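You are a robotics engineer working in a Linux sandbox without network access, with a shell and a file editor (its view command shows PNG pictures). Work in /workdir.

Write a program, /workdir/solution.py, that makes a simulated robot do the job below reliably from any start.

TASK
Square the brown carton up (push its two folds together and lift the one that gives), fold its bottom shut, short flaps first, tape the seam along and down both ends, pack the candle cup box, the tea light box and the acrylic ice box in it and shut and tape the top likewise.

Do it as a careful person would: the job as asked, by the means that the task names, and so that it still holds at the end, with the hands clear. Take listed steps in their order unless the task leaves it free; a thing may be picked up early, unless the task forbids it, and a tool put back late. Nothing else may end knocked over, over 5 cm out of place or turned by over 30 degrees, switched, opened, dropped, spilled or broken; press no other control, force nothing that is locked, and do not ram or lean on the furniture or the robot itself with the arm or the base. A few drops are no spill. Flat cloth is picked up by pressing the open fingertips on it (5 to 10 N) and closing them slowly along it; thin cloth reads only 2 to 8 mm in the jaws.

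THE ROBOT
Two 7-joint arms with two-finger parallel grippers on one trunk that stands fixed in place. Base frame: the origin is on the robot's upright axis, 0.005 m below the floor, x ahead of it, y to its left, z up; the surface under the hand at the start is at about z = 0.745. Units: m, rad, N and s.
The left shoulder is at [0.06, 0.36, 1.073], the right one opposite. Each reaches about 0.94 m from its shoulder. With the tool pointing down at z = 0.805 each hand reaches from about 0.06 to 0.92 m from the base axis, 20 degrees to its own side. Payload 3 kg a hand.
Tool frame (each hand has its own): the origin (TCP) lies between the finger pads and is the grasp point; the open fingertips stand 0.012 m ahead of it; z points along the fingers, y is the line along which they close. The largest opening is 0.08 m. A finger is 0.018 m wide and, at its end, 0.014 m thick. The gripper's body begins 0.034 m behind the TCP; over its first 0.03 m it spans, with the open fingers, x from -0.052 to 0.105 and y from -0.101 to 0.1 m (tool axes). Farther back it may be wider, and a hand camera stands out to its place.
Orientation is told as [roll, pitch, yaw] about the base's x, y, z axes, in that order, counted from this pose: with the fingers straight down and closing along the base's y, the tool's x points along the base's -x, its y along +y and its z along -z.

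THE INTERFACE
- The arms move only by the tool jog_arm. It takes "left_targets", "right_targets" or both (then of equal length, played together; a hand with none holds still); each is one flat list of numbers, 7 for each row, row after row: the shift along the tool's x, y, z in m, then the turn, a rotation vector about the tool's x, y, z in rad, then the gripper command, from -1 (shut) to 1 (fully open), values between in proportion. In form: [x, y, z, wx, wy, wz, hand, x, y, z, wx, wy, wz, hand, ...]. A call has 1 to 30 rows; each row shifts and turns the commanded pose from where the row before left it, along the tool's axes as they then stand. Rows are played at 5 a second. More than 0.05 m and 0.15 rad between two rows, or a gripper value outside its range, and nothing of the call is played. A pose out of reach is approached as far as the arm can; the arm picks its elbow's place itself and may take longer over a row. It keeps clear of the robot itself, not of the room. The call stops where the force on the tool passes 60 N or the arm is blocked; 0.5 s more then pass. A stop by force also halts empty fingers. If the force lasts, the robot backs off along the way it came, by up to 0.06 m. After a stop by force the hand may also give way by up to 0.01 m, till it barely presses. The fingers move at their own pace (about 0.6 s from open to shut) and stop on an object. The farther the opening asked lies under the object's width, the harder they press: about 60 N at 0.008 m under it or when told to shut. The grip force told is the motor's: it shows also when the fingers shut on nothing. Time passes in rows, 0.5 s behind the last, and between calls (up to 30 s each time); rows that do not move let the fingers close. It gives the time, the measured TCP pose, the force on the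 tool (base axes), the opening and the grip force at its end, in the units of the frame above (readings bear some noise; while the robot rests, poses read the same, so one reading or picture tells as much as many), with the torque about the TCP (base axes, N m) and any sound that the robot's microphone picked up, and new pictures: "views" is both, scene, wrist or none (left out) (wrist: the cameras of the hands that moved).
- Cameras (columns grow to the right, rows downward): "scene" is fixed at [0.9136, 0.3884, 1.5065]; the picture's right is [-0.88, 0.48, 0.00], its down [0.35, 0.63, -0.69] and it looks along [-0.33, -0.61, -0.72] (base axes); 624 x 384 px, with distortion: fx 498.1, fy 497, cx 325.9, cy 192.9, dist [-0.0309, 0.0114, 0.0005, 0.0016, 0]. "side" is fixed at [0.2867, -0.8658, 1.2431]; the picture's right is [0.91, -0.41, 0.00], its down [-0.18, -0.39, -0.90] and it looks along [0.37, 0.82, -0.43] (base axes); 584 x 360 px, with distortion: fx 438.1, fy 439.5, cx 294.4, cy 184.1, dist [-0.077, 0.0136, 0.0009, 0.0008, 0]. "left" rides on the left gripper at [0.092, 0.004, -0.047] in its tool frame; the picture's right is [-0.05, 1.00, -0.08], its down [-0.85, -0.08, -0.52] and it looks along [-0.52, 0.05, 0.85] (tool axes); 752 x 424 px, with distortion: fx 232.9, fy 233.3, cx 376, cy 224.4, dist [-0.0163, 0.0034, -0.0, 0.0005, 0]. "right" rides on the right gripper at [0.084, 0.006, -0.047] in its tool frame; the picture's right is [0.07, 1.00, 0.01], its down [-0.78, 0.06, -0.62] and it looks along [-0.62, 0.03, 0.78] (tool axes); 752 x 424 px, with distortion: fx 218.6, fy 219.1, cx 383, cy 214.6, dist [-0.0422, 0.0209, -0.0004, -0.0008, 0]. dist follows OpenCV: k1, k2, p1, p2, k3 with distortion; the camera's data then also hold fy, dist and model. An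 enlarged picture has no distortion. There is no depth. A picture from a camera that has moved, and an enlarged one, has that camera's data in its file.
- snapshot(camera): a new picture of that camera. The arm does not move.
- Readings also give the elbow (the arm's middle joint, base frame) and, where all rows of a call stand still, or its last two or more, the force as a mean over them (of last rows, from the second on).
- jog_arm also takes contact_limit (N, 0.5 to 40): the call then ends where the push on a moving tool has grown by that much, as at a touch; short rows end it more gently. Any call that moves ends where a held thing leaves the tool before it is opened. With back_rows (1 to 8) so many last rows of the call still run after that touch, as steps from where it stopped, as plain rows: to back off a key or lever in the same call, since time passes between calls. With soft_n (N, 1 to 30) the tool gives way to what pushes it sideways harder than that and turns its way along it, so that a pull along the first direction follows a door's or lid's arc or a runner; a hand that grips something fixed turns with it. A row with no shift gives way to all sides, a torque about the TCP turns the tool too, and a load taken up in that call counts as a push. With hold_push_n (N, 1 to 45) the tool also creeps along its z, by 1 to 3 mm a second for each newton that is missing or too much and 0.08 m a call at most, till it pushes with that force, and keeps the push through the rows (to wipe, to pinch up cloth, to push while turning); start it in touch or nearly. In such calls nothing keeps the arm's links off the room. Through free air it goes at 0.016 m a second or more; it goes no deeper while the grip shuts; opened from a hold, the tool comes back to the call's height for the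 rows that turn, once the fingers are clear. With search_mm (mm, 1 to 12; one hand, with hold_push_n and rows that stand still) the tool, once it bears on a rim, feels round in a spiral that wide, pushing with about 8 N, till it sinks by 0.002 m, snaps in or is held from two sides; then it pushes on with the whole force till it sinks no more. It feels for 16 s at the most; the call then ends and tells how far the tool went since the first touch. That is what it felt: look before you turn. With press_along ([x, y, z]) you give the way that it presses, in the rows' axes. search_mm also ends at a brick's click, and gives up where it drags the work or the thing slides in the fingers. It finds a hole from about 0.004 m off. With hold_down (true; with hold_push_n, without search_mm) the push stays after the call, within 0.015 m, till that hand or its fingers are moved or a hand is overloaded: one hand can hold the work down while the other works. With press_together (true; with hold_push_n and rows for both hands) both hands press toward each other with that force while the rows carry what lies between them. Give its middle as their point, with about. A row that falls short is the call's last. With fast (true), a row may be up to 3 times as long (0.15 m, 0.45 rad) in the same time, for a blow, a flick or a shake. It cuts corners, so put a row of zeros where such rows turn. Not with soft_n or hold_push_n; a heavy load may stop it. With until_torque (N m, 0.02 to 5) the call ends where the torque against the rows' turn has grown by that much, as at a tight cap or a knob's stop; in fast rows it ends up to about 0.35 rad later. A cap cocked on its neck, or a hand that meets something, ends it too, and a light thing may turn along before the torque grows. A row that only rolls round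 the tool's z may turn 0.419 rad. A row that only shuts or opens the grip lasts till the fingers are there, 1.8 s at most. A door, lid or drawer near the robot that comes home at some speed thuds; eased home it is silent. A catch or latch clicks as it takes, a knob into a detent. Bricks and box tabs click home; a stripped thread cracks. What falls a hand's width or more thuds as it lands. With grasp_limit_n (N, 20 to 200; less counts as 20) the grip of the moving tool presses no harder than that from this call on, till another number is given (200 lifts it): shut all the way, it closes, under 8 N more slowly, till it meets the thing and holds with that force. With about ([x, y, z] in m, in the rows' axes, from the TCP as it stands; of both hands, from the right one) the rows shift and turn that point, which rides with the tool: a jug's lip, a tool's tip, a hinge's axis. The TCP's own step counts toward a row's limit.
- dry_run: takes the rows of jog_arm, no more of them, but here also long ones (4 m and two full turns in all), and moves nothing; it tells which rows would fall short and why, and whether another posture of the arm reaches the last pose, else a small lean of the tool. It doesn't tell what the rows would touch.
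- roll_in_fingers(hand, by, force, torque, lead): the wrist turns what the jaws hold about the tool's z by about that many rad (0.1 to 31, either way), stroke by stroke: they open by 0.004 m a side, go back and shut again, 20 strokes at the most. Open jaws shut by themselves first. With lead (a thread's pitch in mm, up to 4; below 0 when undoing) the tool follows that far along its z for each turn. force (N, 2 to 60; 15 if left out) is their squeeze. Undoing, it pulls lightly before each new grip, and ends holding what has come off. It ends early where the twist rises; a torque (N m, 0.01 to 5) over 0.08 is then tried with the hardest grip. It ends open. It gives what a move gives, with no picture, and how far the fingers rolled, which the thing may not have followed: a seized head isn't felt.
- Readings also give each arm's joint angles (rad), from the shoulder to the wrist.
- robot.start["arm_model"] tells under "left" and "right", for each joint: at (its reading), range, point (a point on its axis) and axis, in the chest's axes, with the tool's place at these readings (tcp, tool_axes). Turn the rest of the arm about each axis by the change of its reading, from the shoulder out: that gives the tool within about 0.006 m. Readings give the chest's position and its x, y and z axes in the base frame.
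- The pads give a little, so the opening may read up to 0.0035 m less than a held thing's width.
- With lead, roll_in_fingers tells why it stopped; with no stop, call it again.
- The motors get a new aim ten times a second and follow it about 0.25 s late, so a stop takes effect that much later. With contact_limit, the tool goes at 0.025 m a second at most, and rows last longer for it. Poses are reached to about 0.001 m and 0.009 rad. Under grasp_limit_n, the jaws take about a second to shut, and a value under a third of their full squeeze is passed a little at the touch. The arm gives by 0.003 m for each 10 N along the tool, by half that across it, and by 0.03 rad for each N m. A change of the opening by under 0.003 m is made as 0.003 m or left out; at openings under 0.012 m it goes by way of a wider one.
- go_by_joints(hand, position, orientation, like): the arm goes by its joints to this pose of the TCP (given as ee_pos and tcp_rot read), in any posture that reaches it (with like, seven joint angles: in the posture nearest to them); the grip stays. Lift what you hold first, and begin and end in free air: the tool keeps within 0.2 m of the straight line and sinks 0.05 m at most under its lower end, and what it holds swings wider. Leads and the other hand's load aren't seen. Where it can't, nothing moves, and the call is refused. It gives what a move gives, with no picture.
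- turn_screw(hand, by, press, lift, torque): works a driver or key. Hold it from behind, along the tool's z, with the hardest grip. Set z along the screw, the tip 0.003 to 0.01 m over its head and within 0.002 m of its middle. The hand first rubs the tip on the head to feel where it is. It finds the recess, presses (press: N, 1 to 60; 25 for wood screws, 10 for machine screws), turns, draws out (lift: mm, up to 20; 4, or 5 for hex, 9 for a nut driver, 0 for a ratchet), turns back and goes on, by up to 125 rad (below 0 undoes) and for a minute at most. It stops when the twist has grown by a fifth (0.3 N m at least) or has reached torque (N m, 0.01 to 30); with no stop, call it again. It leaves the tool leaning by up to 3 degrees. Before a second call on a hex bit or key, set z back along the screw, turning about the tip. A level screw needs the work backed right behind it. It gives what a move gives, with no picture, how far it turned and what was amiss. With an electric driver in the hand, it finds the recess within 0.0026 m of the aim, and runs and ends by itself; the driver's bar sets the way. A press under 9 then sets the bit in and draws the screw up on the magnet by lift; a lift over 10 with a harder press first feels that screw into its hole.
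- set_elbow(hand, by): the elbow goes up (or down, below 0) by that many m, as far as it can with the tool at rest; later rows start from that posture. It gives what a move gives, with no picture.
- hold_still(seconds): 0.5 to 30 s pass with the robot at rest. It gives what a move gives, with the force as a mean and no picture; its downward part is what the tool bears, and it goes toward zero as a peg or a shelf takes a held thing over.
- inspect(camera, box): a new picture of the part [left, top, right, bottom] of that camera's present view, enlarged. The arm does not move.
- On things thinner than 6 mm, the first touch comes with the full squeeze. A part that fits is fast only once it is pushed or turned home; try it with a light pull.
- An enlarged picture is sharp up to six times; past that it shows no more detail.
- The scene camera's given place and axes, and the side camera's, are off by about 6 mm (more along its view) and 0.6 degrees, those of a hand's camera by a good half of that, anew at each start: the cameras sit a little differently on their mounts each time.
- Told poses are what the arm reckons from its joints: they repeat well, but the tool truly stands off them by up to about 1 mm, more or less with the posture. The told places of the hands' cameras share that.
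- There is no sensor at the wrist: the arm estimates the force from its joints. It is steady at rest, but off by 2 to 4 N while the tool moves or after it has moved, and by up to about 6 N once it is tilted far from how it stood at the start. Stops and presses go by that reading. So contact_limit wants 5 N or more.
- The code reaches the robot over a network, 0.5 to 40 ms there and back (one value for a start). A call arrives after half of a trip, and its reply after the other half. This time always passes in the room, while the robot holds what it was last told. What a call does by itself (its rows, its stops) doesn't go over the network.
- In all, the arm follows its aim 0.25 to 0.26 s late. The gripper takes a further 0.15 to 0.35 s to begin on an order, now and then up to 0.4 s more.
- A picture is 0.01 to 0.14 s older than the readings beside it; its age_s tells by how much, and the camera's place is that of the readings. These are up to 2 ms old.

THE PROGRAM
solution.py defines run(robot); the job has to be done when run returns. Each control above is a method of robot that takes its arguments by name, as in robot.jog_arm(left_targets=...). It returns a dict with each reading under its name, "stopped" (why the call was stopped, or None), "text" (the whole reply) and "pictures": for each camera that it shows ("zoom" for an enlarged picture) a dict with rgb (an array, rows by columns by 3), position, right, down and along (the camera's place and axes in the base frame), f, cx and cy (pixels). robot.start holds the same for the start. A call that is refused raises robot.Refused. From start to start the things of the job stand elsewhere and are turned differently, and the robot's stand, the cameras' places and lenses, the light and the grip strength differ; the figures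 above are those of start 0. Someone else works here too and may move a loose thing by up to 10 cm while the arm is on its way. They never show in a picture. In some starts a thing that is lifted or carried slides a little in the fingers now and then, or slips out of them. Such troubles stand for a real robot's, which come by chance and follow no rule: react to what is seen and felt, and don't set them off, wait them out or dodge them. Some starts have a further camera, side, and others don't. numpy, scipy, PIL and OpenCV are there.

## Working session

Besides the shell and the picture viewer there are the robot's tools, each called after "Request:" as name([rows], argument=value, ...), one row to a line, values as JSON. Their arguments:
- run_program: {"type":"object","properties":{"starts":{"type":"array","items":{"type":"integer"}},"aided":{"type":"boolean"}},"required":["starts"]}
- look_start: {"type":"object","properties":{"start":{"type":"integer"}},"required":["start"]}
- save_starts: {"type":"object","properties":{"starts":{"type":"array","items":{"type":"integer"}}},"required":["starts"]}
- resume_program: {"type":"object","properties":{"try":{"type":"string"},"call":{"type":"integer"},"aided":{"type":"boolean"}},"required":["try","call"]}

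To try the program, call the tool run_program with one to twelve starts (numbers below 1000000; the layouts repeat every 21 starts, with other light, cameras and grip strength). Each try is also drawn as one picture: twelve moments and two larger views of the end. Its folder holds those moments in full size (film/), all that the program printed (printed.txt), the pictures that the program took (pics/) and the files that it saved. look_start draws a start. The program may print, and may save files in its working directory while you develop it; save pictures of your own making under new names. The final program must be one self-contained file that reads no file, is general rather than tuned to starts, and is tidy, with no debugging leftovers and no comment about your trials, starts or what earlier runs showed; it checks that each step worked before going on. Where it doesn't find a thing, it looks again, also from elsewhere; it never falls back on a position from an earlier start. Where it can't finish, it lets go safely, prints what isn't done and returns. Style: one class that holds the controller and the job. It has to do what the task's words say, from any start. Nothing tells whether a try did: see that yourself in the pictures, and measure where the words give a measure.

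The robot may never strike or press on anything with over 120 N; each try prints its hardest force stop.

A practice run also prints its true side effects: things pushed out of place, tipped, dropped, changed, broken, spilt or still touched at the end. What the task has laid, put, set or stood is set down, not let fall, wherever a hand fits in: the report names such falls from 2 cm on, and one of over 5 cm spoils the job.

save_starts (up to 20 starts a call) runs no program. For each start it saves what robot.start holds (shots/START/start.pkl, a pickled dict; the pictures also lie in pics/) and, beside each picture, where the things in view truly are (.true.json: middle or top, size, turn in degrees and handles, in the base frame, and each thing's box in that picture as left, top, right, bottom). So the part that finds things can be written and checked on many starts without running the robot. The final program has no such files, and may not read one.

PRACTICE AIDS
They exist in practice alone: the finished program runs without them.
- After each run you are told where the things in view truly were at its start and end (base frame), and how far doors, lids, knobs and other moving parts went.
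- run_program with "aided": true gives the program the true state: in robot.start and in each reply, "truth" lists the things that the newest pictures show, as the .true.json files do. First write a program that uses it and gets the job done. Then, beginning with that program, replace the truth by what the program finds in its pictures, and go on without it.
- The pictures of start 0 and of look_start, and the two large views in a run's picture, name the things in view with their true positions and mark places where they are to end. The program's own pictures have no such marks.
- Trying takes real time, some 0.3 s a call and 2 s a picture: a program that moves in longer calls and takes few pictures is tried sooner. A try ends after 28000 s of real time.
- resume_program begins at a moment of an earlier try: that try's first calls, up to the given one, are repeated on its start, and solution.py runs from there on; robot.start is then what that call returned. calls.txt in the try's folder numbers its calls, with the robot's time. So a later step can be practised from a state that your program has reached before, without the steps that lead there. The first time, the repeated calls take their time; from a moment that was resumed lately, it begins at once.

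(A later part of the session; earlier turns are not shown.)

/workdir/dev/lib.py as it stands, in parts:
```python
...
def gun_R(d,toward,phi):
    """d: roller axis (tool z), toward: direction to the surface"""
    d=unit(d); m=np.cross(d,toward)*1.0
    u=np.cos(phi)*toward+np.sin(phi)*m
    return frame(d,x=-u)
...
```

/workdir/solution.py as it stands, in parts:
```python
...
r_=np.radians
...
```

```bash
cd /workdir && cat dev/e4.py dev/e12.py | cut -c1-220; cat dev/mk.sh; cat shots/0/pics/000_scene.true.json | head -c 1800
```

```text
A_,B_=0.19,0.135
def run(robot):
    b=Bot(robot)
    tip=np.array([-0.009,0,0.0095]); r=np.radians
    c,ex,ey=carton_frame(b)
    def edge(l): return 0.0155*np.sin(r(l))+0.0025*np.cos(r(l))+0.0004
    RL=lean(-ex,r(10)); RR=lean(ex,r(20))
    pl=c-ex*0.105+UP*edge(10); pr=c+ex*0.24+UP*0.0082
    b.move(left=(tcp_for(RL,pl+UP*0.03,tip),RL,0.0),right=(tcp_for(RR,pr+UP*0.03,tip),RR,0.0))
    b.move(left=(tcp_for(RL,pl,tip),),right=(tcp_for(RR,pr,tip),),step=0.015)
    A=c-ex*0.095+UP*0.0035; H=c+ex*0.095+UP*0.0035
    def go(th,pre,ll,lr,hl=None,step=0.008):
        hl=hl or edge(ll)
        t=r(th); RL=lean(-ex,r(ll)); RR=lean(ex,r(lr))
        w=ex*np.cos(t)+UP*np.sin(t)
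        pl=A+UP*(hl-0.0035)+ex*(pre/2+((hl-0.0035)/np.tan(t)-0.0035/np.sin(t) if th>50 else 0))
        C=H+w*B_; u=unit(C-A)
        pr=C-u*pre/2
        l=(tcp_for(RL,pl,tip),RL,0.0)
        b.move(left=l,right=(tcp_for(RR,pr,tip),RR,0.0),step=step,turn=0.05)
        b.move(left=l,n=3)
        FL,FR=b.F('left'),b.F('right')
        angles(b,tag='%d L %.1f %.1f R %.1f %.1f'%(th,FL@ex,FL[2],FR@ex,FR[2]))
        return b.truth['brown carton left wall']['now']
    go(2,0,10,20); go(2,0.018,10,20,step=0.003); go(6,0.018,10,20,step=0.003)
    if go(15,0.012,10,20)<5: return
    go(30,0.007,10,20); go(45,0.005,12,25); go(60,0.004,25,35); go(72,0.004,35,45,0.022); go(82,0.004,45,50,0.04); go(90,0.004,52,55,0.055)
    b.snap('side')
    for th in(80,70,60,50,40,30):
        go(th,0.0,52 if th>60 else 25,55 if th>60 else 30,0.055 if th>60 else None)
    b.move(left=(b.cmd['left'][0]-ex*0.03+UP*0.03,),right=(b.cmd['right'][0]+ex*0.05+UP*0.03,)); angles(b)
def run(robot):
    b=Bot(robot)
    mid,C,th0,fl=true_pose(b,'scene side')
    S=unit([C[0,0],C[1,0],0]); S*=np.sign(S[0]); N=np.cross(UP,S)
    def at(x,z,a):
        R=gun_R(N,-UP,r_(a)); return (mid+S*x+UP*z-R@ROLLER,R)
    p,R=at(0.17,0.1,10)
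    b.move(right=([0.6,-0.42,1.05],DOWN))
    b.move(right=([0.6,-0.3,1.1],at(0,0,-70)[1])); b.move(right=(p,R)); b.show()
    def st(tag):
        b.move(right=(None,),n=3); p,R=b.pose('right'); q=p+R@ROLLER-mid
        print(tag,'roller %.4f %.4f'%(q@S,q[2]),b.F('right'),np.array(b.last['right_moment']),'L',b.F('left'))
    b.move(right=at(0.14,0.01,45)); st('free')
    if b.short: return
    b.move(right=at(0.115,0.01,45),step=0.01); st('near')
    for x in(0.109,0.105,0.101): b.move(right=at(x,0.01,45),step=0.004); st(x)
    zoom(b,'scene',mid+S*0.1+UP*0.05,0.1)
    b.move(right=at(0.103,0.05,45),step=0.005); st('up'); zoom(b,'scene',mid+S*0.1+UP*0.05,0.1)
    for a in(30,60,90): b.move(right=at(0.0985+0.008*np.cos(r_(a)),0.0538+0.008*np.sin(r_(a)),45-a/3),step=0.005); st(a)
    b.move(right=at(0.05,0.0618,15),step=0.005); st('top'); zoom(b,'scene',mid+S*0.1+UP*0.05,0.1); true_pose(b,'scene side'); print([k for k in b.truth if 'carton' not in k])
#!/bin/bash
cd /workdir; cat dev/lib.py "$@" > solution.py; python3 -m py_compile solution.py
{"time_s": 0.0, "things": [{"name": "brown carton", "centre": [0.578, -0.151, 0.747], "size": [0.19, 0.101, 0.004], "yaw": -114.0, "tilt": 0, "foot_top_z": [0.745, 0.748], "box": [321, 265, 378, 272]}, {"name": "candle cup box", "centre": [0.765, 0.006, 0.766], "size": [0.115, 0.052, 0.042], "yaw": -137.0, "tilt": 0, "foot_top_z": [0.745, 0.787], "box": [263, 290, 320, 371]}, {"name": "brown carton inside", "top": [0.537, -0.133, 0.816], "size": [0.178, 0.123], "yaw": -114.0}, {"name": "tea light box", "centre": [0.529, 0.085, 0.764], "size": [0.12, 0.042, 0.038], "yaw": 107.0, "tilt": 0, "foot_top_z": [0.745, 0.783], "box": [402, 272, 478, 342]}, {"name": "acrylic ice box", "centre": [0.431, 0.057, 0.765], "size": [0.075, 0.05, 0.04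], "yaw": -87.0, "tilt": 0, "foot_top_z": [0.745, 0.785], "box": [447, 247, 501, 298]}, {"name": "brown carton back top flap", "centre": [0.601, -0.309, 0.755], "handles": [[0.625, -0.319, 0.755]], "moves": "turns", "axis": [0.4, 0.92, 0.0], "pivot": [0.57, -0.295, 0.755], "now": 0.0, "shut_open": [90.0, 0.0], "box": [280, 152, 316, 215]}, {"name": "brown carton right top flap", "centre": [0.587, -0.333, 0.749], "handles": [[0.611, -0.343, 0.749]], "moves": "turns", "axis": [-0.4, -0.92, 0.03], "pivot": [0.555, -0.319, 0.749], "now": -0.0, "shut_open": [90.0, 0.0]}, {"name": "brown carton back wall", "centre": [0.523, -0.275, 0.755], "moves": "turns", "axis": [-0.92, 0.4, 0.0], "pivot": [0.485, -0.362, 0.753], "now": 178.0, "shut_open": [90.0, 0.0], "box": [309, 148, 367, 214]}, {"name": "brown carton right wall", "centre": [0.512, -0.3, 0.749], "moves": "turns", "axis": [-0.92, 0.4, 0.0], "pivot": [0.539, -0.238, 0.748], "now": 2.0, "shut_open": [90.0, 0.0]}, {"name": "red tape gun", "centre": [0.661, -0.464, 0.774], "size": [0.307, 0.125, 
```

```bash
cd /workdir && for r in 021 022 023 024 025 026 028; do echo == $r; cut -c1-170 runs/${r}_start0/printed.txt | grep -v '^    [lr] ' | head -24; done
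```

```text
== 021
##  lew=45 [0.578, -0.15, 0.747] -114.0 0
## 60 L -8.2 1.4 R 6.5 8.6 lew=63 [0.577, -0.149, 0.749] -114.0 2
## 72 L -7.2 0.2 R 4.3 8.6 lew=76 [0.577, -0.15, 0.75] -114.0 2
## 83 L -6.5 2.8 R 7.4 11.6 lew=87 [0.577, -0.151, 0.751] -113.0 2
##  lew=70 [0.59, -0.12, 0.749] -114.0 1
## 92 L -0.3 0.4 R -1.5 2.1 lew=37 [0.597, -0.105, 0.747] -112.0 0
## 104 L -0.2 0.4 R -0.9 1.9 lew=37 [0.597, -0.105, 0.747] -112.0 0
## 116 L 0.2 0.7 R -0.3 2.0 lew=37 [0.597, -0.105, 0.747] -112.0 0
## 128 L 0.0 0.5 R 0.0 2.0 lew=37 [0.597, -0.105, 0.747] -112.0 0
## 140 L 0.1 0.5 R -0.2 1.3 lew=33 [0.6, -0.1, 0.747] -113.0 0
## 150 L -0.3 0.5 R 0.0 0.6 lew=24 [0.609, -0.086, 0.747] -116.0 0
## 140 L -0.4 0.5 R -0.3 0.1 lew=24 [0.609, -0.086, 0.747] -116.0 0
## 128 L -0.3 0.5 R -1.8 0.4 lew=24 [0.609, -0.086, 0.747] -116.0 0
## 116 L -0.1 0.4 R -0.5 2.0 lew=24 [0.609, -0.086, 0.747] -116.0 0
## 104 L -0.2 0.6 R -1.0 1.9 lew=24 [0.609, -0.086, 0.747] -116.0 0
## 92 L -0.2 0.6 R -1.5 1.5 lew=24 [0.609, -0.086, 0.747] -116.0 0
##  lew=24 [0.609, -0.086, 0.747] -116.0 0
== 022
   th 38.2  mid [ 0.551 -0.201  0.79 ] yaw -114 T [ 0.91 -0.41  0.  ] err 0.001
pinched t=40.2 stopped None
   th 37.7 bb=-7 ft=3 mid [ 0.575 -0.208  0.801] yaw -113 T [ 0.92 -0.39 -0.11] err 0.001
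up t=42.4 stopped None
   th 33.1 bb=-2 ft=1 lt=-1 mid [ 0.413 -0.133  0.875] yaw -115 T [-0.15  0.09 -0.99] err 0.001
down t=43.6 stopped None
   th 37.2 bb=11 rb=-6 bt=12 ft=1 lt=-1 rt=-7 mid [ 0.425 -0.142  0.866] yaw -114 T [-0.19  0.09 -0.98] err 0.002
   th 38.3 rb=-1 bt=1 ft=1 lt=-1 rt=-1 mid [ 0.394 -0.133  0.864] yaw -109 T [ 0. -0. -1.] err 0.001
== 023
   th 38.3 rb=-1 bt=1 ft=1 lt=-1 rt=-1 mid [ 0.394 -0.133  0.864] yaw -109 T [ 0. -0. -1.] err 0.001
pinched t=55.3 stopped None
   th 40.2 lb=-12 rb=-6 bt=1 ft=1 lt=-1 rt=-1 mid [ 0.398 -0.134  0.867] yaw -111 T [ 0.05  0.01 -1.  ] err 0.001
SHORT ['right hand out of reach, approached as far as the arm can: row 3 (row 3: joint 2, 4 at its end (1 is at the shoulder); short by 0.006 m and 0.035 rad)']
40 L [-1.4  0.7  1. ] [ 0.27 -0.46 -0.33] R [ 0.5  0.6 -0.6] [-0.21  0.49  0.11] 0.0032 0.0032
   th 42.2 lb=-26 rb=-22 bt=1 ft=1 lt=-1 rt=-1 mid [ 0.504 -0.1    0.916] yaw -92 T [ 0.03  0.02 -1.  ] err 0.001
90 L [-2.  -5.2 -0.8] [ 0.12 -0.37 -0.36] R [0.9 6.  0.7] [-0.11  0.21  0.02] 0.0032 0.0032
   th 90.7 lb=-26 rb=-25 bt=1 ft=1 lt=-1 rt=-1 mid [ 0.502 -0.098  0.918] yaw -91 T [ 0.01  0.01 -1.  ] err 0.002
115 L [-0.7 -7.4 -1.6] [ 0.07 -0.38 -0.3 ] R [0.4 6.8 1.1] [-0.11  0.13  0.01] 0.0032 0.0032
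   th 115.1 lb=-26 rb=-24 bt=1 ft=1 lt=-1 rt=-1 mid [ 0.501 -0.098  0.918] yaw -91 T [ 0.    0.02 -1.  ] err 0.001
135 L [-1.9 -8.  -1. ] [ 0.35 -0.29 -0.44] R [-0.4  7.   1.6] [-0.05 -0.01 -0.12] 0.0032 0.0032
   th 134.5 lb=-26 rb=-24 bt=1 ft=1 lt=-1 rt=-1 mid [ 0.5   -0.098  0.918] yaw -90 T [-0.01  0.01 -1.  ] err 0.001
155 L [-13.8  -0.6  -1.2] [-0.01  0.84 -1.63] R [12.8  0.3  0.9] [ 0.12 -1.11 -1.45] 0.0061 0.0058
   th 135.0 lb=-22 rb=-22 bt=1 ft=1 lt=-1 rt=-1 mid [ 0.502 -0.101  0.918] yaw -84 T [ 0.02 -0.   -1.  ] err 0.001
168 L [-18.4   5.8  -1. ] [ 0.12  1.04 -1.89] R [18.1 -7.   0.7] [ 0.16 -1.31 -1.91] 0.009 0.009
   th 135.0 lb=-18 rb=-20 bt=1 ft=1 lt=-1 rt=-1 mid [ 0.503 -0.101  0.917] yaw -81 T [ 0.03 -0.01 -1.  ] err 0.001
90 L [-1.1 -2.4 -0.5] [ 0.15 -0.94  0.02] R [1.  3.1 1.2] [-0.1   0.75  0.13] 0.0032 0.0032
   th 90.9 lb=-26 rb=-24 bt=1 ft=1 lt=-1 rt=-1 mid [ 0.501 -0.098  0.919] yaw -91 T [-0.    0.02 -1.  ] err 0.001
   th 89.4 lb=-12 rb=-11 bt=1 ft=1 lt=-1 rt=-1 mid [ 0.498 -0.103  0.864] yaw -90 T [-0. -0. -1.] err 0.001
   th 89.4 lb=-12 rb=-11 bt=1 ft=1 lt=-1 rt=-1 mid [ 0.498 -0.103  0.864] yaw -90 T [-0. -0. -1.] err 0.001
== 024
   th 89.4 lb=-12 rb=-11 bt=1 ft=1 lt=-1 rt=-1 mid [ 0.498 -0.103  0.864] yaw -90 T [-0. -0. -1.] err 0.001
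(0, 0.05, 40) [ 0.5  1.  -0.1] [-0.4 -0.8  0.1]
   th 89.2 lb=2 rb=1 bt=1 ft=1 lt=-1 rt=-1 mid [ 0.498 -0.102  0.864] yaw -89 T [-0. -0. -1.] err 0.001
(30, 0.04, 50) [2.4 3.5 2.2] [ 0.5 -3.8  1.4]
   th 88.8 lb=30 rb=28 bt=1 ft=1 lt=-1 rt=-1 mid [ 0.498 -0.102  0.864] yaw -89 T [-0.  0. -1.] err 0.001
(60, 0.024, 57) [ 1.4 -2.6 12.2] [ 0.1  1.1 15.4]
   th 88.8 lb=55 rb=50 bt=1 ft=1 lt=-1 rt=-1 mid [ 0.498 -0.102  0.864] yaw -89 T [-0. -0. -1.] err 0.001
(90, 0.02, 57) [0.8 0.  7.6] [ 0.1 -0.8  9.8]
   th 88.7 lb=85 rb=82 bt=1 ft=2 lt=-1 rt=-1 mid [ 0.497 -0.102  0.864] yaw -89 T [ 0.  0. -1.] err 0.001
(105, 0.019, 57) [-0.2 -1.6  7.9] [0.1 1.3 8.3]
   th 88.7 lb=96 rb=96 bt=1 ft=2 lt=-1 rt=-1 mid [ 0.497 -0.102  0.864] yaw -89 T [ 0. -0. -1.] err 0.001
(122, 0.018, 55) [ 0.  -2.4  6.6] [0.1 2.4 7.6]
   th 88.7 lb=109 rb=108 bt=1 ft=2 lt=-1 rt=-1 mid [ 0.497 -0.102  0.864] yaw -89 T [-0.  0. -1.] err 0.001
   th 88.6 lb=67 rb=64 ft=2 lt=-1 rt=-1 mid [ 0.497 -0.102  0.864] yaw -89 T [ 0.  0. -1.] err 0.001
   th 88.6 lb=58 rb=57 ft=2 lt=-1 rt=-1 mid [ 0.497 -0.102  0.864] yaw -89 T [ 0.  0. -1.] err 0.001
== 025
   th 88.6 lb=58 rb=57 ft=2 lt=-1 rt=-1 mid [ 0.497 -0.102  0.864] yaw -89 T [ 0.  0. -1.] err 0.001
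 t=107.3 stopped None
(0, 0.055, 22) [ 0.7 -1.3  1.5] [-1.7  1.3  0.1]
   th 88.6 lb=58 rb=57 ft=2 lt=-1 rt=-1 mid [ 0.497 -0.102  0.864] yaw -89 T [-0.  0. -1.] err 0.001
(12, 0.055, 25) [19.3 -0.1  2.2] [-20.4  -0.8   2.1]
   th 89.9 bb=6 fb=6 lb=58 rb=57 bt=2 ft=1 lt=-1 rt=-1 mid [ 0.499 -0.103  0.864] yaw -89 T [ 0.  0. -1.] err 0.001
SHORT ['left hand out of reach, approached as far as the arm can: row 9 (row 9: the arm is stretched; short by 0.008 m and 0.0 rad)']
   th 89.9 bb=1 fb=1 lb=58 rb=57 bt=1 ft=1 lt=-1 rt=-1 mid [ 0.497 -0.103  0.864] yaw -89 T [-0. -0. -1.] err 0.001
== 026
   th 88.6 lb=58 rb=57 ft=2 lt=-1 rt=-1 mid [ 0.497 -0.102  0.864] yaw -89 T [ 0.  0. -1.] err 0.001
0.0 [0.5 1.7 4.9]
   th 88.6 lb=91 rb=91 bt=1 ft=1 lt=-1 rt=-1 mid [ 0.496 -0.109  0.864] yaw -89 T [ 0. -0. -1.] err 0.001
-0.02 [ 0.  -0.4  8.5]
   th 88.6 lb=118 rb=111 ft=1 lt=-1 rt=-1 mid [ 0.496 -0.109  0.864] yaw -89 T [ 0. -0. -1.] err 0.001
-0.033 [-1.4  1.8 23.7]
   th 88.6 lb=126 rb=117 bt=1 ft=1 lt=-1 rt=-1 mid [ 0.496 -0.109  0.864] yaw -89 T [ 0. -0. -1.] err 0.001
-0.041 [-1.   3.2 33.3]
   th 88.6 fb=1 lb=128 rb=120 bt=1 ft=1 lt=-1 rt=-1 mid [ 0.496 -0.109  0.864] yaw -89 T [ 0. -0. -1.] err 0.001
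   th 88.6 fb=2 lb=74 rb=69 bt=1 ft=1 lt=-1 rt=-1 mid [ 0.496 -0.107  0.864] yaw -89 T [ 0. -0. -1.] err 0.001
 t=129.7 stopped None
   th 87.3 bb=-1 fb=1 lb=74 rb=69 bt=1 ft=1 lt=-1 rt=-1 mid [ 0.543 -0.098  0.864] yaw 1 T [ 0. -0. -1.] err 0.001
== 028
   th 87.3 bb=-1 fb=1 lb=74 rb=69 bt=1 ft=1 lt=-1 rt=-1 mid [ 0.543 -0.098  0.864] yaw 1 T [ 0. -0. -1.] err 0.001
hold [ 0.1 -0.5  0. ] [-1.5 -1.3 10.4]   th 87.2 bb=-1 fb=1 lb=124 rb=124 bt=1 lt=-1 rt=-1 mid [ 0.545 -0.098  0.864] yaw 1 T [ 0.  0. -1.] err 0.001
SHORT ['left hand out of reach, approached as far as the arm can: row 4 (row 4: the arm would meet the other arm; short by 0.006 m and 0.017 rad)']
(20, 0.055, 35) [-0.6  5.6  1.4] [-1.9 -5.2 14.6]   th 86.7 bb=14 fb=4 lb=126 rb=126 ft=1 lt=-1 rt=-1 mid [ 0.545 -0.101  0.865] yaw 1 T [ 0.    0.02 -1.  ] err 0.001
(33, 0.052, 38) [0.3 5.6 3.6] [-1.9 -4.9 13.6]   th 86.6 bb=24 fb=6 lb=126 rb=125 ft=5 lt=-1 rt=-1 mid [ 0.545 -0.104  0.864] yaw 1 T [ 0.    0.01 -1.  ] err 0.001
(45, 0.05, 40) [-0.9  2.2  8.4] [-1.2  0.   1.4]   th 87.0 bb=33 fb=1 lb=109 rb=108 bt=-1 ft=6 lt=-1 rt=-1 mid [ 0.545 -0.108  0.864] yaw 1 T [ 0.  0. -1.] err 0.001
(98, 0.035, 42) [ 0.3  3.7 13.2] [-0.5 -2.5  2.4]   th 87.2 bb=91 fb=1 lb=101 rb=100 bt=2 ft=3 lt=-1 rt=-1 mid [ 0.546 -0.104  0.864] yaw 1 T [ 0.  0. -1.] err 0.001
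out [ 0.5  0.8 13.5] [-0.3  0.7  0. ]   th 87.1 bb=90 fb=1 lb=90 rb=90 bt=1 ft=3 lt=-1 rt=-1 mid [ 0.546 -0.105  0.864] yaw 1 T [ 0.  0. -1.] err 0.001
(20, 0.055, 35) [-1.8  5.  13.2] [ 0.4 -5.2  2.4]   th 87.1 bb=90 fb=26 lb=90 rb=90 bt=3 ft=1 lt=-1 rt=-1 mid [ 0.546 -0.103  0.864] yaw 1 T [ 0. -0. -1.] err 0.001
(45, 0.048, 38) [ 0.  1. 13.] [2.9 0.7 7.7]   th 87.1 bb=90 fb=52 lb=90 rb=90 bt=1 ft=3 lt=-1 rt=-1 mid [ 0.547 -0.105  0.864] yaw 1 T [ 0. -0. -1.] err 0.001
(98, 0.035, 38) [ 0.4  5.7 12.5] [-4.7 -6.  27. ]   th 87.1 bb=90 fb=90 lb=90 rb=90 bt=3 ft=1 lt=-1 rt=-1 mid [ 0.547 -0.103  0.864] yaw 1 T [ 0.  0. -1.] err 0.001
free [ 0.3 -0.3  0.1] [0.8 1.2 0.7]   th 87.1 bb=53 fb=49 lb=88 rb=89 bt=2 ft=1 lt=-1 rt=-1 mid [ 0.545 -0.102  0.864] yaw 1 T [-0. -0. -1.] err 0.001
```

```bash
mkdir -p /workdir/src && cd /workdir && cat > src/a_head.py <<'EOF'
"""Erects a flat carton, tapes its bottom, packs three boxes into it and tapes its top."""
from types import SimpleNamespace

import cv2
import numpy as np
from scipy.spatial.transform import Rotation

X, Y, UP = np.eye(3)
DOWN = np.diag([-1.0, 1.0, -1.0])
HANDS = ("left", "right")
SIDE = {"left": 1.0, "right": -1.0}
OPEN, SHUT = 1.0, -1.0

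# The carton, in metres: wall lengths, hinge heights over its middle, flaps.
LENGTH, WIDTH, BOARD = 0.19, 0.135, 0.0035
LONG_HINGE, SHORT_HINGE, FLAP = 0.0503, 0.046, 0.0675
TO_FLAP_TIPS, TO_SHUT_FACE = 0.119, 0.0538

BOXES = {
    "candle cup box": (0.115, 0.052, 0.042),
    "tea light box": (0.12, 0.042, 0.038),
    "acrylic ice box": (0.075, 0.05, 0.04),
}

# Tool frame: the edges of a fingertip, and the roller of the tape gun as it is held.
FINGERTIP = np.array([[0.0065, 0, 0.012], [-0.0065, 0, 0.012], [0.009, 0, 0.0095], [-0.009, 0, 0.0095]])
ROLLER = np.array([-0.1807, -0.0327, 0.0])


class Trouble(Exception):
    """A step did not give what it should."""


def unit(v):
    return np.asarray(v, float) / np.linalg.norm(v)


def cos(degrees):
    return np.cos(np.radians(degrees))


def sin(degrees):
    return np.sin(np.radians(degrees))


def wrap(degrees, period=360):
    return (degrees + period / 2) % period - period / 2


def heading(degrees):
    return np.array([cos(degrees), sin(degrees), 0.0])


def bearing(v):
    return np.degrees(np.arctan2(v[1], v[0]))


def turn(axis, degrees):
    return Rotation.from_rotvec(np.radians(degrees) * np.asarray(axis, float)).as_matrix()


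def frame(z, x):
    """The axes whose z is given and whose x lies nearest to the given one."""
    z = unit(z)
    x = unit(x - z * (x @ z))
    return np.column_stack([x, np.cross(z, x), z])


def slant(out, degrees):
    """The upright, leant toward `out`."""
    return UP * cos(degrees) + out * sin(degrees)


def lean(out, degrees):
    """A tool that points down, its wrist and its camera leant toward `out`."""
    return frame(-slant(out, degrees), slant(out, degrees + 90))


def touching(point, normal, axes):
    """The tool position at which the fingertips touch a plane at `point`."""
    tip = axes[:, 2] * 0.012
    return point - tip + normal * (tip @ normal - min(FINGERTIP @ axes.T @ normal))


def jaws(opening):
    return float(np.clip(opening / 0.04 - 1, -1, 1))


EOF
cat > src/b_motion.py <<'EOF'
class CartonJob:
    """Drives the two arms through the whole job."""

    def __init__(self, robot):
        self.robot = robot
        self.reading = robot.start
        self.aim = {hand: self.pose(hand) for hand in HANDS}
        self.grip = {hand: OPEN for hand in HANDS}
        self.table = None
        self.carton = None
        self.boxes = {}
        self.gun = None

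    # ------------------------------------------------------------------ moving

    def pose(self, hand):
        axes = Rotation.from_euler("xyz", self.reading[hand + "_tcp_rot"]).as_matrix() @ DOWN
        return np.array(self.reading[hand + "_ee_pos"]), axes

    def force(self, hand):
        return np.array(self.reading[hand + "_ft_force"])

    def gap(self, hand):
        return self.reading[hand + "_finger_gap"]

    @staticmethod
    def shoulder(hand):
        return np.array([0.06, 0.36 * SIDE[hand], 1.073])

    def swing_and_roll(self, hand, position, axes):
        """Splits an orientation into a tilt and a roll that stays in the wrist's range."""
        normal = np.cross(-UP, axes[:, 2])
        tilt = normal / max(np.linalg.norm(normal), 1e-9) * np.arccos(np.clip(-axes[2, 2], -1, 1))
        level = Rotation.from_rotvec(-tilt).as_matrix() @ axes
        middle = bearing(position - self.shoulder(hand)) + 45
        return np.r_[tilt, np.radians(middle + wrap(bearing(-level[:, 0]) - middle))]

    def rows(self, goals, speed, spin):
        """Divides the ways through the goals, (position, axes, grip) for each hand, into rows."""
        now = {hand: (*self.aim[hand], self.grip[hand]) for hand in goals}
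        rows = {hand: [] for hand in goals}
        for stage in zip(*goals.values()):
            legs, count = {}, 1
            for hand, goal in zip(goals, stage):
                start = now[hand]
                goal = tuple(goal) + (None,) * (3 - len(goal))
                end = now[hand] = tuple(a if b is None else b for a, b in zip(start, goal))
                first, last = (self.swing_and_roll(hand, *pose[:2]) for pose in (start, end))
                angle = np.linalg.norm((last - first)[:3]) + abs(last[3] - first[3])
                count = max(count, int(np.ceil(max(np.linalg.norm(end[0] - start[0]) / speed, angle / spin) / 0.2)))
                legs[hand] = start[0], end[0], first, last, end[2]
            for hand, (here, there, first, last, grip) in legs.items():
                for share in np.arange(1, count + 1) / count:
                    angles = first + (last - first) * share
                    axes = Rotation.from_rotvec(angles[:3]) * Rotation.from_rotvec(UP * angles[3])
                    rows[hand].append((here + (there - here) * share, axes.as_matrix() @ DOWN, grip))
        return rows

    @staticmethod
    def targets(start, rows):
        position, axes = start
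        numbers = []
        for there, to_axes, grip in rows:
            numbers += [*axes.T @ (there - position), *Rotation.from_matrix(axes.T @ to_axes).as_rotvec(), grip]
            position, axes = there, to_axes
        return [float(n) for n in numbers]

    def follow(self, goals, speed=0.2, spin=0.7, **options):
        """Moves the hands through their goals. Returns False where a touch ended the move."""
        rows = self.rows(goals, speed, spin)
        for first in range(0, len(next(iter(rows.values()))), 30):
            part = {hand: rows[hand][first:first + 30] for hand in rows}
            targets = {hand + "_targets": self.targets(self.aim[hand], part[hand]) for hand in part}
            self.reading = self.robot.jog_arm(**targets, **options)
            stopped, short = self.reading["stopped"], "out of reach" in self.reading["text"]
            for hand in part:
                self.aim[hand] = self.pose(hand) if stopped or short else part[hand][-1][:2]
                self.grip[hand] = part[hand][-1][2]
            if stopped and "contact_limit" in options:
                return False
            if stopped or short:
                raise Trouble(stopped or "a pose was out of reach")
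        return True

    def move(self, goals, **options):
        return self.follow({hand: [goal] for hand, goal in goals.items()}, **options)

    def shift(self, hands, by, **options):
        return self.move({hand: (self.aim[hand][0] + by,) for hand in hands}, **options)

    def settle(self, hands=HANDS, grip=None, **options):
        """Lets the hands rest, so that their forces read true, and sets their fingers."""
        self.follow({hand: [(None, None, grip)] * 3 for hand in hands}, **options)

    def above(self, position):
        return np.r_[position[:2], max(position[2], self.table + 0.3)]

    def travel(self, goals):
        """Goes up, over and down to the goals."""
        self.follow({hand: [(self.above(self.aim[hand][0]),), (self.above(goal[0]), *goal[1:]), goal]
                     for hand, goal in goals.items()})

    def home(self, *hands):
        self.travel({hand: (np.array([0.45, 0.38 * SIDE[hand], self.table + 0.33]), DOWN) for hand in hands})

    def withdraw(self, hands, distance, speed=0.1):
        self.move({hand: (self.aim[hand][0] - self.aim[hand][1][:, 2] * distance,) for hand in hands}, speed=speed)

EOF
cat > src/e_flaps.py <<'EOF'
    # ------------------------------------------------------------------ flaps

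    def sides(self, long):
        """The outward direction of the long or the short wall that faces each hand."""
        out = heading(self.carton.yaw + (90 if long else 0))
        return {hand: out * np.sign(out[1]) * SIDE[hand] for hand in HANDS}

    def hinge(self, out):
        """The middle of the upper hinge of the wall that faces `out`."""
        long = abs(out @ heading(self.carton.yaw)) < 0.5
        return self.carton.middle + (out * WIDTH / 2 + UP * LONG_HINGE if long else out * LENGTH / 2 + UP * SHORT_HINGE)

    @staticmethod
    def on_flap(hinge, out, splay, camera, tilt=None):
        """The pose that holds a flap which is splayed outward by so many degrees."""
        return hinge + slant(out, splay) * 0.05, frame(-slant(out, splay if tilt is None else tilt), camera)

    def pinch(self, flaps, splay, tilt):
        """Takes hold of flaps, hand: (hinge, outward direction, side of the camera)."""
        poses = {hand: self.on_flap(hinge, out, splay, camera, tilt) for hand, (hinge, out, camera) in flaps.items()}
        self.travel({hand: (p - axes[:, 2] * 0.07, axes, jaws(0.06)) for hand, (p, axes) in poses.items()})
        self.move(poses, speed=0.08)
        self.move({hand: (*self.on_flap(hinge, out, tilt, camera), SHUT) for hand, (hinge, out, camera) in flaps.items()},
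                  speed=0.03)
        self.settle(flaps)
        if not all(0.0015 < self.gap(hand) < 0.006 for hand in flaps):
            raise Trouble("a flap is not in the fingers")

    def let_go(self, hands):
        self.settle(hands, jaws(0.045))
        self.withdraw(hands, 0.07)

    def held(self, hand, out):
        """What pinch needs to know of the flap on the wall that faces `out`."""
        along = np.cross(UP, out)
        toward = -X if abs(along[0]) > 0.5 else -Y * SIDE[hand]
        return self.hinge(out), out, along * np.sign(along @ toward)

    def bend(self, flaps, stages):
        """Bends pinched flaps through (splay, lift) stages."""
        self.follow({hand: [self.on_flap(hinge + UP * lift, out, splay, camera) for splay, lift in stages]
                     for hand, (hinge, out, camera) in flaps.items()}, speed=0.1, spin=0.5)

    def splay(self, long):
        """Bends two opposite flaps outward till they stay there, and keeps hold of them."""
        flaps = {hand: self.held(hand, out) for hand, out in self.sides(long).items()}
        self.pinch(flaps, 0, 35 if long else 22)
        self.bend(flaps, [(45, 0), (60, 0.01), (75, 0.03), (90, 0.05), (107, 0.08),
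                          (90, 0.06), (70, 0.03), (55, 0.01), (55, 0.001)])
        return flaps

    def straighten(self, hand, flap, splay):
        """Bends a pinched flap inward, so that it stands about upright once it is let go."""
        self.bend({hand: flap}, [(angle, 0) for angle in np.linspace(splay, -27, 7)[1:]] + [(-10, 0), (5, 0), (18, 0)])
        self.let_go([hand])

    def swivel(self, hand, flap, splay, yaw, by):
        """Turns the carton about its middle by a pinched flap and brings it to the work place."""
        start, way = self.carton.middle, []
        goal = np.r_[self.place, start[2]]
        for share in np.linspace(0, 1, int(abs(by) / 8) + 2)[1:]:
            spun = turn(UP, by * share)
            moved = (start + (goal - start) * share + spun @ (flap[0] - start), spun @ flap[1], spun @ flap[2])
            way.append(self.on_flap(moved[0], moved[1], splay, moved[2]))
        self.follow({hand: way}, speed=0.08, spin=0.5)
        self.carton.middle, self.carton.yaw = goal, yaw
        return moved

    def pushing(self, out, fold, radius, tilt):
        """The pose whose fingertips touch a flap, folded inward by `fold`, at `radius` from its hinge."""
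        axes, normal = lean(out, tilt), slant(out, 90 - fold)
        tip = min(FINGERTIP @ axes.T, key=lambda point: point @ normal)
        return self.hinge(out) + slant(out, -fold) * radius + normal * BOARD - tip, axes, jaws(0.052)

    def holding_shorts(self, hand, height):
        """The pose whose open fingertips stand over both short flaps, so high over their shut place."""
        out = heading(self.carton.yaw + 90)
        out *= np.sign(out @ (Y * SIDE[hand] - X))
        position = self.carton.middle + out * 0.03 + UP * (SHORT_HINGE + BOARD + 0.012 + height)
        return position, frame(-UP, out), OPEN

    def fold_short_flaps(self):
        sides = self.sides(long=False)
        stages = [(-40, 0.05, 35), (0, 0.05, 40), (30, 0.04, 50), (60, 0.024, 57), (90, 0.02, 57), (105, 0.019, 57),
                  (122, 0.018, 55), (90, 0.02, 57), (50, 0.022, 57)]
        way = {hand: [self.pushing(out, *stage) for stage in stages] for hand, out in sides.items()}
        self.travel({hand: (poses[0][0] + sides[hand] * 0.03 + UP * 0.04, *poses[0][1:]) for hand, poses in way.items()})
        self.follow(way, speed=0.04)
        self.withdraw(HANDS, 0.06)
        self.home(*HANDS)
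        self.note("shorts pushed")
        self.travel({"right": self.holding_shorts("right", 0.06)})
        self.move({"right": self.holding_shorts("right", -0.028)}, speed=0.04)
        self.note("overbent")
        self.move({"right": self.holding_shorts("right", 0.06)}, speed=0.08)
        self.home("right")

    def fold_long_flaps(self):
        """Folds the long flaps over the short ones, and leaves the left hand holding both down."""
        sides = self.sides(long=True)
        self.travel({"right": self.holding_shorts("right", 0.06)})
        self.move({"right": self.holding_shorts("right", -0.03)}, speed=0.05)
        start = self.pushing(sides["left"], -40, 0.055, 34)
        self.travel({"left": (start[0] + sides["left"] * 0.03 + UP * 0.03, *start[1:])})
        stages = [((-40, 0.055, 34), -0.03), ((0, 0.058, 37), -0.03), ((20, 0.055, 39), -0.03), ((33, 0.052, 41), -0.03),
                  ((45, 0.05, 43), -0.012), ((70, 0.042, 44), -0.006), ((92, 0.035, 44), -0.006), ((98, 0.035, 44), -0.006)]
        self.follow({"left": [self.pushing(sides["left"], *stage) for stage, _ in stages],
                     "right": [self.holding_shorts("right", height) for _, height in stages]}, speed=0.04)
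        self.note("left long")
        self.move({"right": self.holding_shorts("right", 0.12)}, speed=0.1)
        stages = [(-40, 0.055, 32), (0, 0.058, 32), (20, 0.055, 35), (45, 0.048, 38), (70, 0.04, 38), (93, 0.035, 38)]
        way = [self.pushing(sides["right"], *stage) for stage in stages]
        self.follow({"right": [(way[0][0] + sides["right"] * 0.02 + UP * 0.09, *way[0][1:]),
                               (way[0][0] + sides["right"] * 0.02,)]})
        self.follow({"right": way}, speed=0.04)
        self.note("right long")
        self.follow({hand: [self.pushing(out, fold, 0.037, 42) for fold in (80, 65, 45, 35)] for hand, out in sides.items()},
                    speed=0.04)
        self.withdraw(HANDS, 0.06)
        self.home(*HANDS)

EOF
cat > src/g_pack.py <<'EOF'
    # ------------------------------------------------------------------ boxes

    def stretch(self, hand, position):
        return np.linalg.norm((position - self.shoulder(hand))[:2])

    def take_box(self, hand, name, depth, pitch):
        """Grips a box across its width and lifts it. Returns its middle and axes in the tool frame."""
        box = self.boxes[name]
        size = BOXES[name]
        radial = bearing(box.middle - self.shoulder(hand))
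        along = heading(radial + 20 + wrap(box.yaw - radial - 20, 180))
        axes = frame(-slant(along, pitch), -along)
        position = box.middle + UP * (size[2] / 2 - depth) - axes[:, 2] * 0.012
        self.travel({hand: (position + UP * 0.05, axes, jaws(size[1] + 0.018))})
        if not self.move({hand: (position,)}, speed=0.05, contact_limit=8):
            raise Trouble("the fingers met something beside the " + name)
        self.settle([hand], SHUT, grasp_limit_n=20)
        self.settle([hand])
        self.note("gripped %s" % self.gap(hand))
        if abs(self.gap(hand) - size[1]) > 0.005:
            raise Trouble("the %s is not in the fingers" % name)
        self.shift([hand], UP * 0.06, speed=0.08)
        return axes.T @ (box.middle - position), axes.T @ frame(UP, along)

    def pack_box(self, name, offset, roll, height):
        """Sets a box crosswise into the carton, `offset` from its middle; a rolled hand dips into the opening."""
        box, carton = self.boxes[name], self.carton
        hand = min(HANDS, key=lambda h: max(self.stretch(h, box.middle), self.stretch(h, carton.middle) + 0.04))
        middle, own_axes = self.take_box(hand, name, 0.015, 12 if roll else 0)
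        left = self.sides(long=False)["left"]
        away = np.cross(left, UP)
        axes = frame(slant(-left * np.sign(offset), roll), away) @ own_axes.T
        goal = np.r_[(carton.middle + left * offset)[:2], self.table + height]
        position = goal - axes @ middle
        self.travel({hand: (position + UP * 0.11, axes)})
        self.move({hand: (position + UP * 0.075,)}, speed=0.08)
        reached = self.move({hand: (position,)}, speed=0.05, contact_limit=8)
        self.note("lowered %s %.4f" % (reached, self.pose(hand)[0][2] - position[2]))
        self.settle([hand], jaws(BOXES[name][1] + 0.007))
        self.withdraw([hand], 0.03, speed=0.05)
        self.shift([hand], UP * 0.1)
        self.note("packed")
        self.home(hand)

    def pack(self):
        self.pack_box("candle cup box", 0.0365, 15, 0.04)
        self.pack_box("tea light box", -0.0365, 15, 0.041)
        self.pack_box("acrylic ice box", 0.0, 0, 0.0705)

EOF
cat > src/x_aid.py <<'EOF'
import pickle, os
np.set_printoptions(precision=4, suppress=True, linewidth=200)


class Counter:
    def __init__(s, robot, base):
        s.robot, s.n, s.start, s.Refused, s.truth = robot, base, robot.start, robot.Refused, {}
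        s.take(robot.start)
    def take(s, o):
        t = o.get('truth') or []
        for x in (t.get('things', []) if isinstance(t, dict) else t): s.truth[x['name']] = x
        return o
    def __getattr__(s, k):
        def call(**kw):
            s.n += 1
            o = s.take(getattr(s.robot, k)(**kw))
            if k == 'jog_arm':
                odd = [l[:160] for l in o['text'].split('\n') if not l.startswith(('time', 'left_', 'right_', 'chest', 'left joints allow', 'right joints allow', 'stops so far'))]
                if odd: print('  [%d]' % s.n, odd)
            return o
        return call


def panel_centres(th, fl):
    w = np.array([np.cos(th), 0, np.sin(th)]); S, T, N = np.eye(3); m = np.array([np.sin(th), 0, -np.cos(th)])
    o = N * 0.00175; W = {'front': (o, N, 0.0503), 'back': (o + w * WIDTH, -N, 0.0503), 'left': (o - S * LENGTH / 2 + w * WIDTH / 2, m, 0.046), 'right': (o + S * LENGTH / 2 + w * WIDTH / 2, -m, 0.046)}
    out = {}
    for k, (c, i, h) in W.items():
        out['brown carton' if k == 'front' else 'brown carton %s wall' % k] = c - i * 0.00175
        for e, sg in (('top', 1), ('bottom', -1)):
            n = 'brown carton %s %s flap' % (k, e); a = np.radians(fl.get(n, 0))
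            out[n] = c + T * sg * (h + 0.0342 * np.cos(a)) + i * (0.0342 * np.sin(a) - 0.00175)
    return out


class Aided(CartonJob):
    verbose = True
    def true_state(s, cams=('scene', 'side')):
        r = s.robot; r.truth = {k: v for k, v in r.truth.items() if 'carton' not in k}
        for c in cams + HANDS:
            if c in HANDS and sum('carton' in k for k in r.truth) > 6 and any('wall' in k for k in r.truth): break
            try: r.snapshot(camera=c)
            except r.Refused: pass
        t = r.truth; fl = {k: v['now'] for k, v in t.items() if 'flap' in k}
        th = [t[k]['now'] for k in ('brown carton left wall', 'brown carton right wall') if k in t] + [180 - t[k]['now'] for k in ('brown carton back wall',) if k in t]
        th = np.radians((th + [88])[0]); M = panel_centres(th, fl); K = [k for k in M if k in t]
        if len(K) < 3: return None
        A = np.array([M[k] for k in K]); B = np.array([t[k]['centre'] for k in K])
        R = Rotation.align_vectors(B - B.mean(0), A - A.mean(0))[0].as_matrix(); o = B.mean(0) - R @ A.mean(0)
        mid = o + R @ (np.array([np.cos(th), 0, np.sin(th)]) * WIDTH / 2 + [0, 0, 0.00175])
        return SimpleNamespace(middle=mid, R=R, origin=o, angle=np.degrees(th), flaps=fl, yaw=bearing(R[:, 0]))
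    def note(s, tag):
        if not s.verbose: return
        c = s.true_state()
        txt = '' if c is None else 'th %.0f %s mid %s yaw %.0f T %s' % (c.angle, ' '.join('%s%s=%.0f' % (k.split()[2][0], k.split()[3][0], v) for k, v in sorted(c.flaps.items(), key=lambda a: a[0].split()[3] + a[0]) if abs(v) > 2), np.round(c.middle, 3), c.yaw, np.round(c.R[:, 1], 2))
        print('%d %s | L%s R%s | %s' % (s.robot.n, tag, s.force('left'), s.force('right'), txt))
    def find_carton(s):
        c = s.true_state(); old = s.carton.yaw if s.carton else c.yaw
        s.carton = SimpleNamespace(middle=c.middle, yaw=old + wrap(c.yaw - old, 180), angle=c.angle)
    def find_boxes(s):
        for n in BOXES:
            t = s.robot.truth[n]; s.boxes[n] = SimpleNamespace(middle=np.array(t['centre']), yaw=t['yaw'])
    def save(s, name):
        pickle.dump({k: v for k, v in s.__dict__.items() if k not in ('robot', 'reading')}, open('state_%d.pkl' % s.robot.n, 'wb'))
        print('== %d %s t=%.0f' % (s.robot.n, name, s.reading['time']))
    def load(s, f):
        s.__dict__.update(pickle.load(open(f, 'rb')))

EOF
cat > dev/t1.py <<'EOF'
def run(robot):
    j=Aided(Counter(robot,374)); j.table=0.7433; j.find_carton(); j.find_boxes(); j.place=np.array([0.57,-0.13])
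    j.home(*HANDS)
    out=j.sides(True)['left']; flap=j.held('left',out)
    j.pinch({'left':flap},55,40); j.note('pinched')
    j.swivel('left',flap,40,90,90-wrap(j.carton.yaw,180)); j.note('turned'); j.let_go(['left']); j.home('left'); j.find_carton(); j.save('turned')
    j.splay(False); j.note('splayed'); j.let_go(HANDS); j.home(*HANDS); j.note('free'); j.find_carton(); j.find_boxes(); j.save('pack')
    j.pack(); j.find_carton(); j.save('packed')
    print([(n,j.robot.truth[n]['centre'],j.robot.truth[n]['yaw'],j.robot.truth[n]['tilt']) for n in BOXES])
EOF
cat > dev/mk.sh <<'EOF'
#!/bin/bash
cd /workdir; cat src/[a-w]_*.py src/x_aid.py "$@" > solution.py; python3 -m py_compile solution.py
EOF
dev/mk.sh dev/t1.py; tail -1 runs/042_start0/calls.txt
```

```text
374 331.4 s snapshot
```

Request:
resume_program(try="042_start0", call=374, aided=true)

```text
start 0: the program crashed; ended at 351 s after 11 calls; force stops 0; side effects: carton back top is still touched; picture: runs/043_start0/film.png
truly, at the start (base frame, m): brown carton middle [0.578, -0.151, 0.747], turned -114.0 degrees; candle cup box middle [0.765, 0.006, 0.766], turned -137.0 degrees; brown carton inside top [0.537, -0.133, 0.816], turned -114.0 degrees; tea light box middle [0.529, 0.085, 0.764], turned 107.0 degrees; acrylic ice box middle [0.431, 0.057, 0.765], turned -87.0 degrees; brown carton back top flap middle [0.601, -0.309, 0.755], turned to 0.0 degrees (shut 90.0, open 0.0); brown carton right top flap middle [0.587, -0.333, 0.749], turned to -0.0 degrees (shut 90.0, open 0.0); brown carton back wall middle [0.523, -0.275, 0.755], turned to 178.0 degrees (shut 90.0, open 0.0); brown carton right wall middle [0.512, -0.3, 0.749], turned to 2.0 degrees (shut 90.0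, open 0.0); red tape gun middle [0.661, -0.464, 0.774], turned 61.0 degrees; brown carton front top flap middle [0.655, -0.185, 0.747], turned to 0.0 degrees (shut 90.0, open 0.0); brown carton left top flap middle [0.663, -0.158, 0.753], turned to 0.0 degrees (shut 90.0, open 0.0); brown carton back bottom flap middle [0.445, -0.241, 0.755], turned to 0.0 degrees (shut 90.0, open 0.0); brown carton left wall middle [0.589, -0.126, 0.753], turned to 2.0 degrees (shut 90.0, open 0.0); brown carton right bottom flap middle [0.438, -0.267, 0.749], turned to -0.0 degrees (shut 90.0, open 0.0); brown carton front bottom flap middle [0.5, -0.117, 0.747], turned to 0.0 degrees (shut 90.0, open 0.0)
truly, at the end (base frame, m): brown carton middle [0.644, -0.127, 0.797], turned -93.0 degrees; candle cup box middle [0.765, 0.006, 0.766], turned -137.0 degrees; brown carton inside top [0.575, -0.123, 0.753], turned -93.0 degrees; tea light box middle [0.529, 0.085, 0.764], turned 107.0 degrees; acrylic ice box middle [0.403, 0.075, 0.765], turned -115.0 degrees; brown carton back top flap middle [0.483, -0.126, 0.874], turned to -40.7 degrees (shut 90.0, open 0.0); brown carton back wall middle [0.505, -0.127, 0.797], turned to 92.9 degrees (shut 90.0, open 0.0); brown carton right top flap middle [0.571, -0.224, 0.879], turned to -0.6 degrees (shut 90.0, open 0.0); brown carton left top flap middle [0.579, -0.029, 0.879], turned to -1.1 degrees (shut 90.0, open 0.0); brown carton back bottom flap middle [0.54, -0.128, 0.747], turned to 90.2 degrees (shut 90.0, open 0.0); brown carton right wall middle [0.57, -0.223, 0.797], turned to 87.1 degrees (shut 90.0, open 0.0); brown carton left wall middle [0.579, -0.03, 0.797], turned to 87.1 degrees (shut 90.0, open 0.0); brown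 carton right bottom flap middle [0.57, -0.189, 0.751], turned to 89.9 degrees (shut 90.0, open 0.0); brown carton left bottom flap middle [0.579, -0.064, 0.751], turned to 89.9 degrees (shut 90.0, open 0.0); brown carton front bottom flap middle [0.61, -0.125, 0.747], turned to 90.2 degrees (shut 90.0, open 0.0); brown carton front top flap middle [0.673, -0.128, 0.867], turned to -56.3 degrees (shut 90.0, open 0.0)
truly, parts that move: brown carton back top flap turns from 90 (shut) to 0 (open) degrees: 0 at the start, -109.8 to 1.1 on the way, -40.7 at the end; brown carton right top flap turns from 90 (shut) to 0 (open) degrees: -0 at the start, -0.6 to -0 on the way, -0.6 at the end; brown carton back wall turns from 90 (shut) to 0 (open) degrees: 178 at the start, 92.9 to 178 on the way, 92.9 at the end; brown carton right wall turns from 90 (shut) to 0 (open) degrees: 2 at the start, 2 to 87.1 on the way, 87.1 at the end; brown carton front top flap turns from 90 (shut) to 0 (open) degrees: 0 at the start, -106 to 0.5 on the way, -56.3 at the end; brown carton left top flap turns from 90 (shut) to 0 (open) degrees: 0 at the start, -1.1 to 0 on the way, -1.1 at the end; brown carton back bottom flap turns from 90 (shut) to 0 (open) degrees: 0 at the start, 0 to 90.3 on the way, 90.2 at the end; brown carton left wall turns from 90 (shut) to 0 (open) degrees: 2 at the start, 2 to 87.1 on the way, 87.1 at the end
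383 pinched | L[0.8 0.8 0. ] R[ 0.4 -0.5  1.2] | th 87 bb=90 fb=90 lb=90 rb=90 bt=-40 ft=-56 mid [ 0.602 -0.092  0.797] yaw -178 T [0. 0. 1.]
  [385] ['left hand out of reach, approached as far as the arm can: row 6 (row 6: joint 5, 6 at its end (1 is at the shoulder); short by 0.007 m and 0.052 rad)']
Traceback (most recent call last):
  File "solution.py", line 440, in run
    j.swivel('left',flap,40,90,90-wrap(j.carton.yaw,180)); j.note('turned'); j.let_go(['left']); j.home('left'); j.find_carton(); j.save('turned')
    ~~~~~~~~^^^^^^^^^^^^^^^^^^^^^^^^^^^^^^^^^^^^^^^^^^^^^
  File "solution.py", line 261, in swivel
    self.follow({hand: way}, speed=0.08, spin=0.5)
    ~~~~~~~~~~~^^^^^^^^^^^^^^^^^^^^^^^^^^^^^^^^^^^
  File "solution.py", line 170, in follow
    raise Trouble(stopped or "a pose was out of reach")
<run_path>.Trouble: a pose was out of reach
```

```bash
cd /workdir && cat > dev/t2.py <<'EOF'
def gun_pose(mid,S,x,z,a):
    N=np.cross(UP,S); u=-UP*cos(a)-S*sin(a); R=frame(N,-u)
    return (mid+S*x+UP*z-R@ROLLER,R)
def dry(j,hand,way):
    rows=j.rows({hand:way},2.0,3.0)[hand]
    o=j.robot.dry_run(**{hand+'_targets':j.targets(j.aim[hand],rows[:30])})
    return o['text'],len(rows)
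def run(robot):
    j=Aided(Counter(robot,0)); j.table=0.74
    j.home(*HANDS); j.move({'left':(np.array([0.4,0.55,1.1]),)})
    j.move({'right':(np.array([0.52,-0.42,1.1]),gun_pose(np.zeros(3),X,0,0,-70)[1])}); print(j.reading['right_joint angles'])
    log=open('dry.txt','w'); Ys=(40,30,20,10,0,-10,-20,-30); print(Ys)
    for y in(0.05,-0.05,-0.15,-0.25):
        for x in(0.46,0.49,0.52,0.55,0.58,0.62,0.66):
            s=''
            for h in(0.119,0.054):
                for yaw in Ys:
                    way=[gun_pose(np.array([x,y,0.74+h]),heading(yaw),*a) for a in((.13,.11,5),(.104,.007,5),(.104,.066,5),(-.005,.0635,5),(-.088,.062,-45),(-.117,.064,-56),(-.106,.005,-56),(-.107,.005,-32))]
                    t,n=dry(j,'right',way); log.write('%s %s %s %s %d %s\n'%(x,y,h,yaw,n,t.replace('\n',' | ')))
                    s+='.' if 'short' in t else '#'
                s+=' '
            print(x,y,s)
EOF
dev/mk.sh dev/t2.py; python3 - <<'EOF'
import sys; sys.path.insert(0,'/workdir/dev'); sys.path.insert(0,'/workdir')
from lib import gun_R,UP,r_; import solution as s, numpy as np
print(gun_R([0,1,0],-UP,r_(-40))-s.gun_pose(np.zeros(3),s.X,0,0,-40)[1])
EOF
```

```text
[[0. 0. 0.]
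 [0. 0. 0.]
 [0. 0. 0.]]
```

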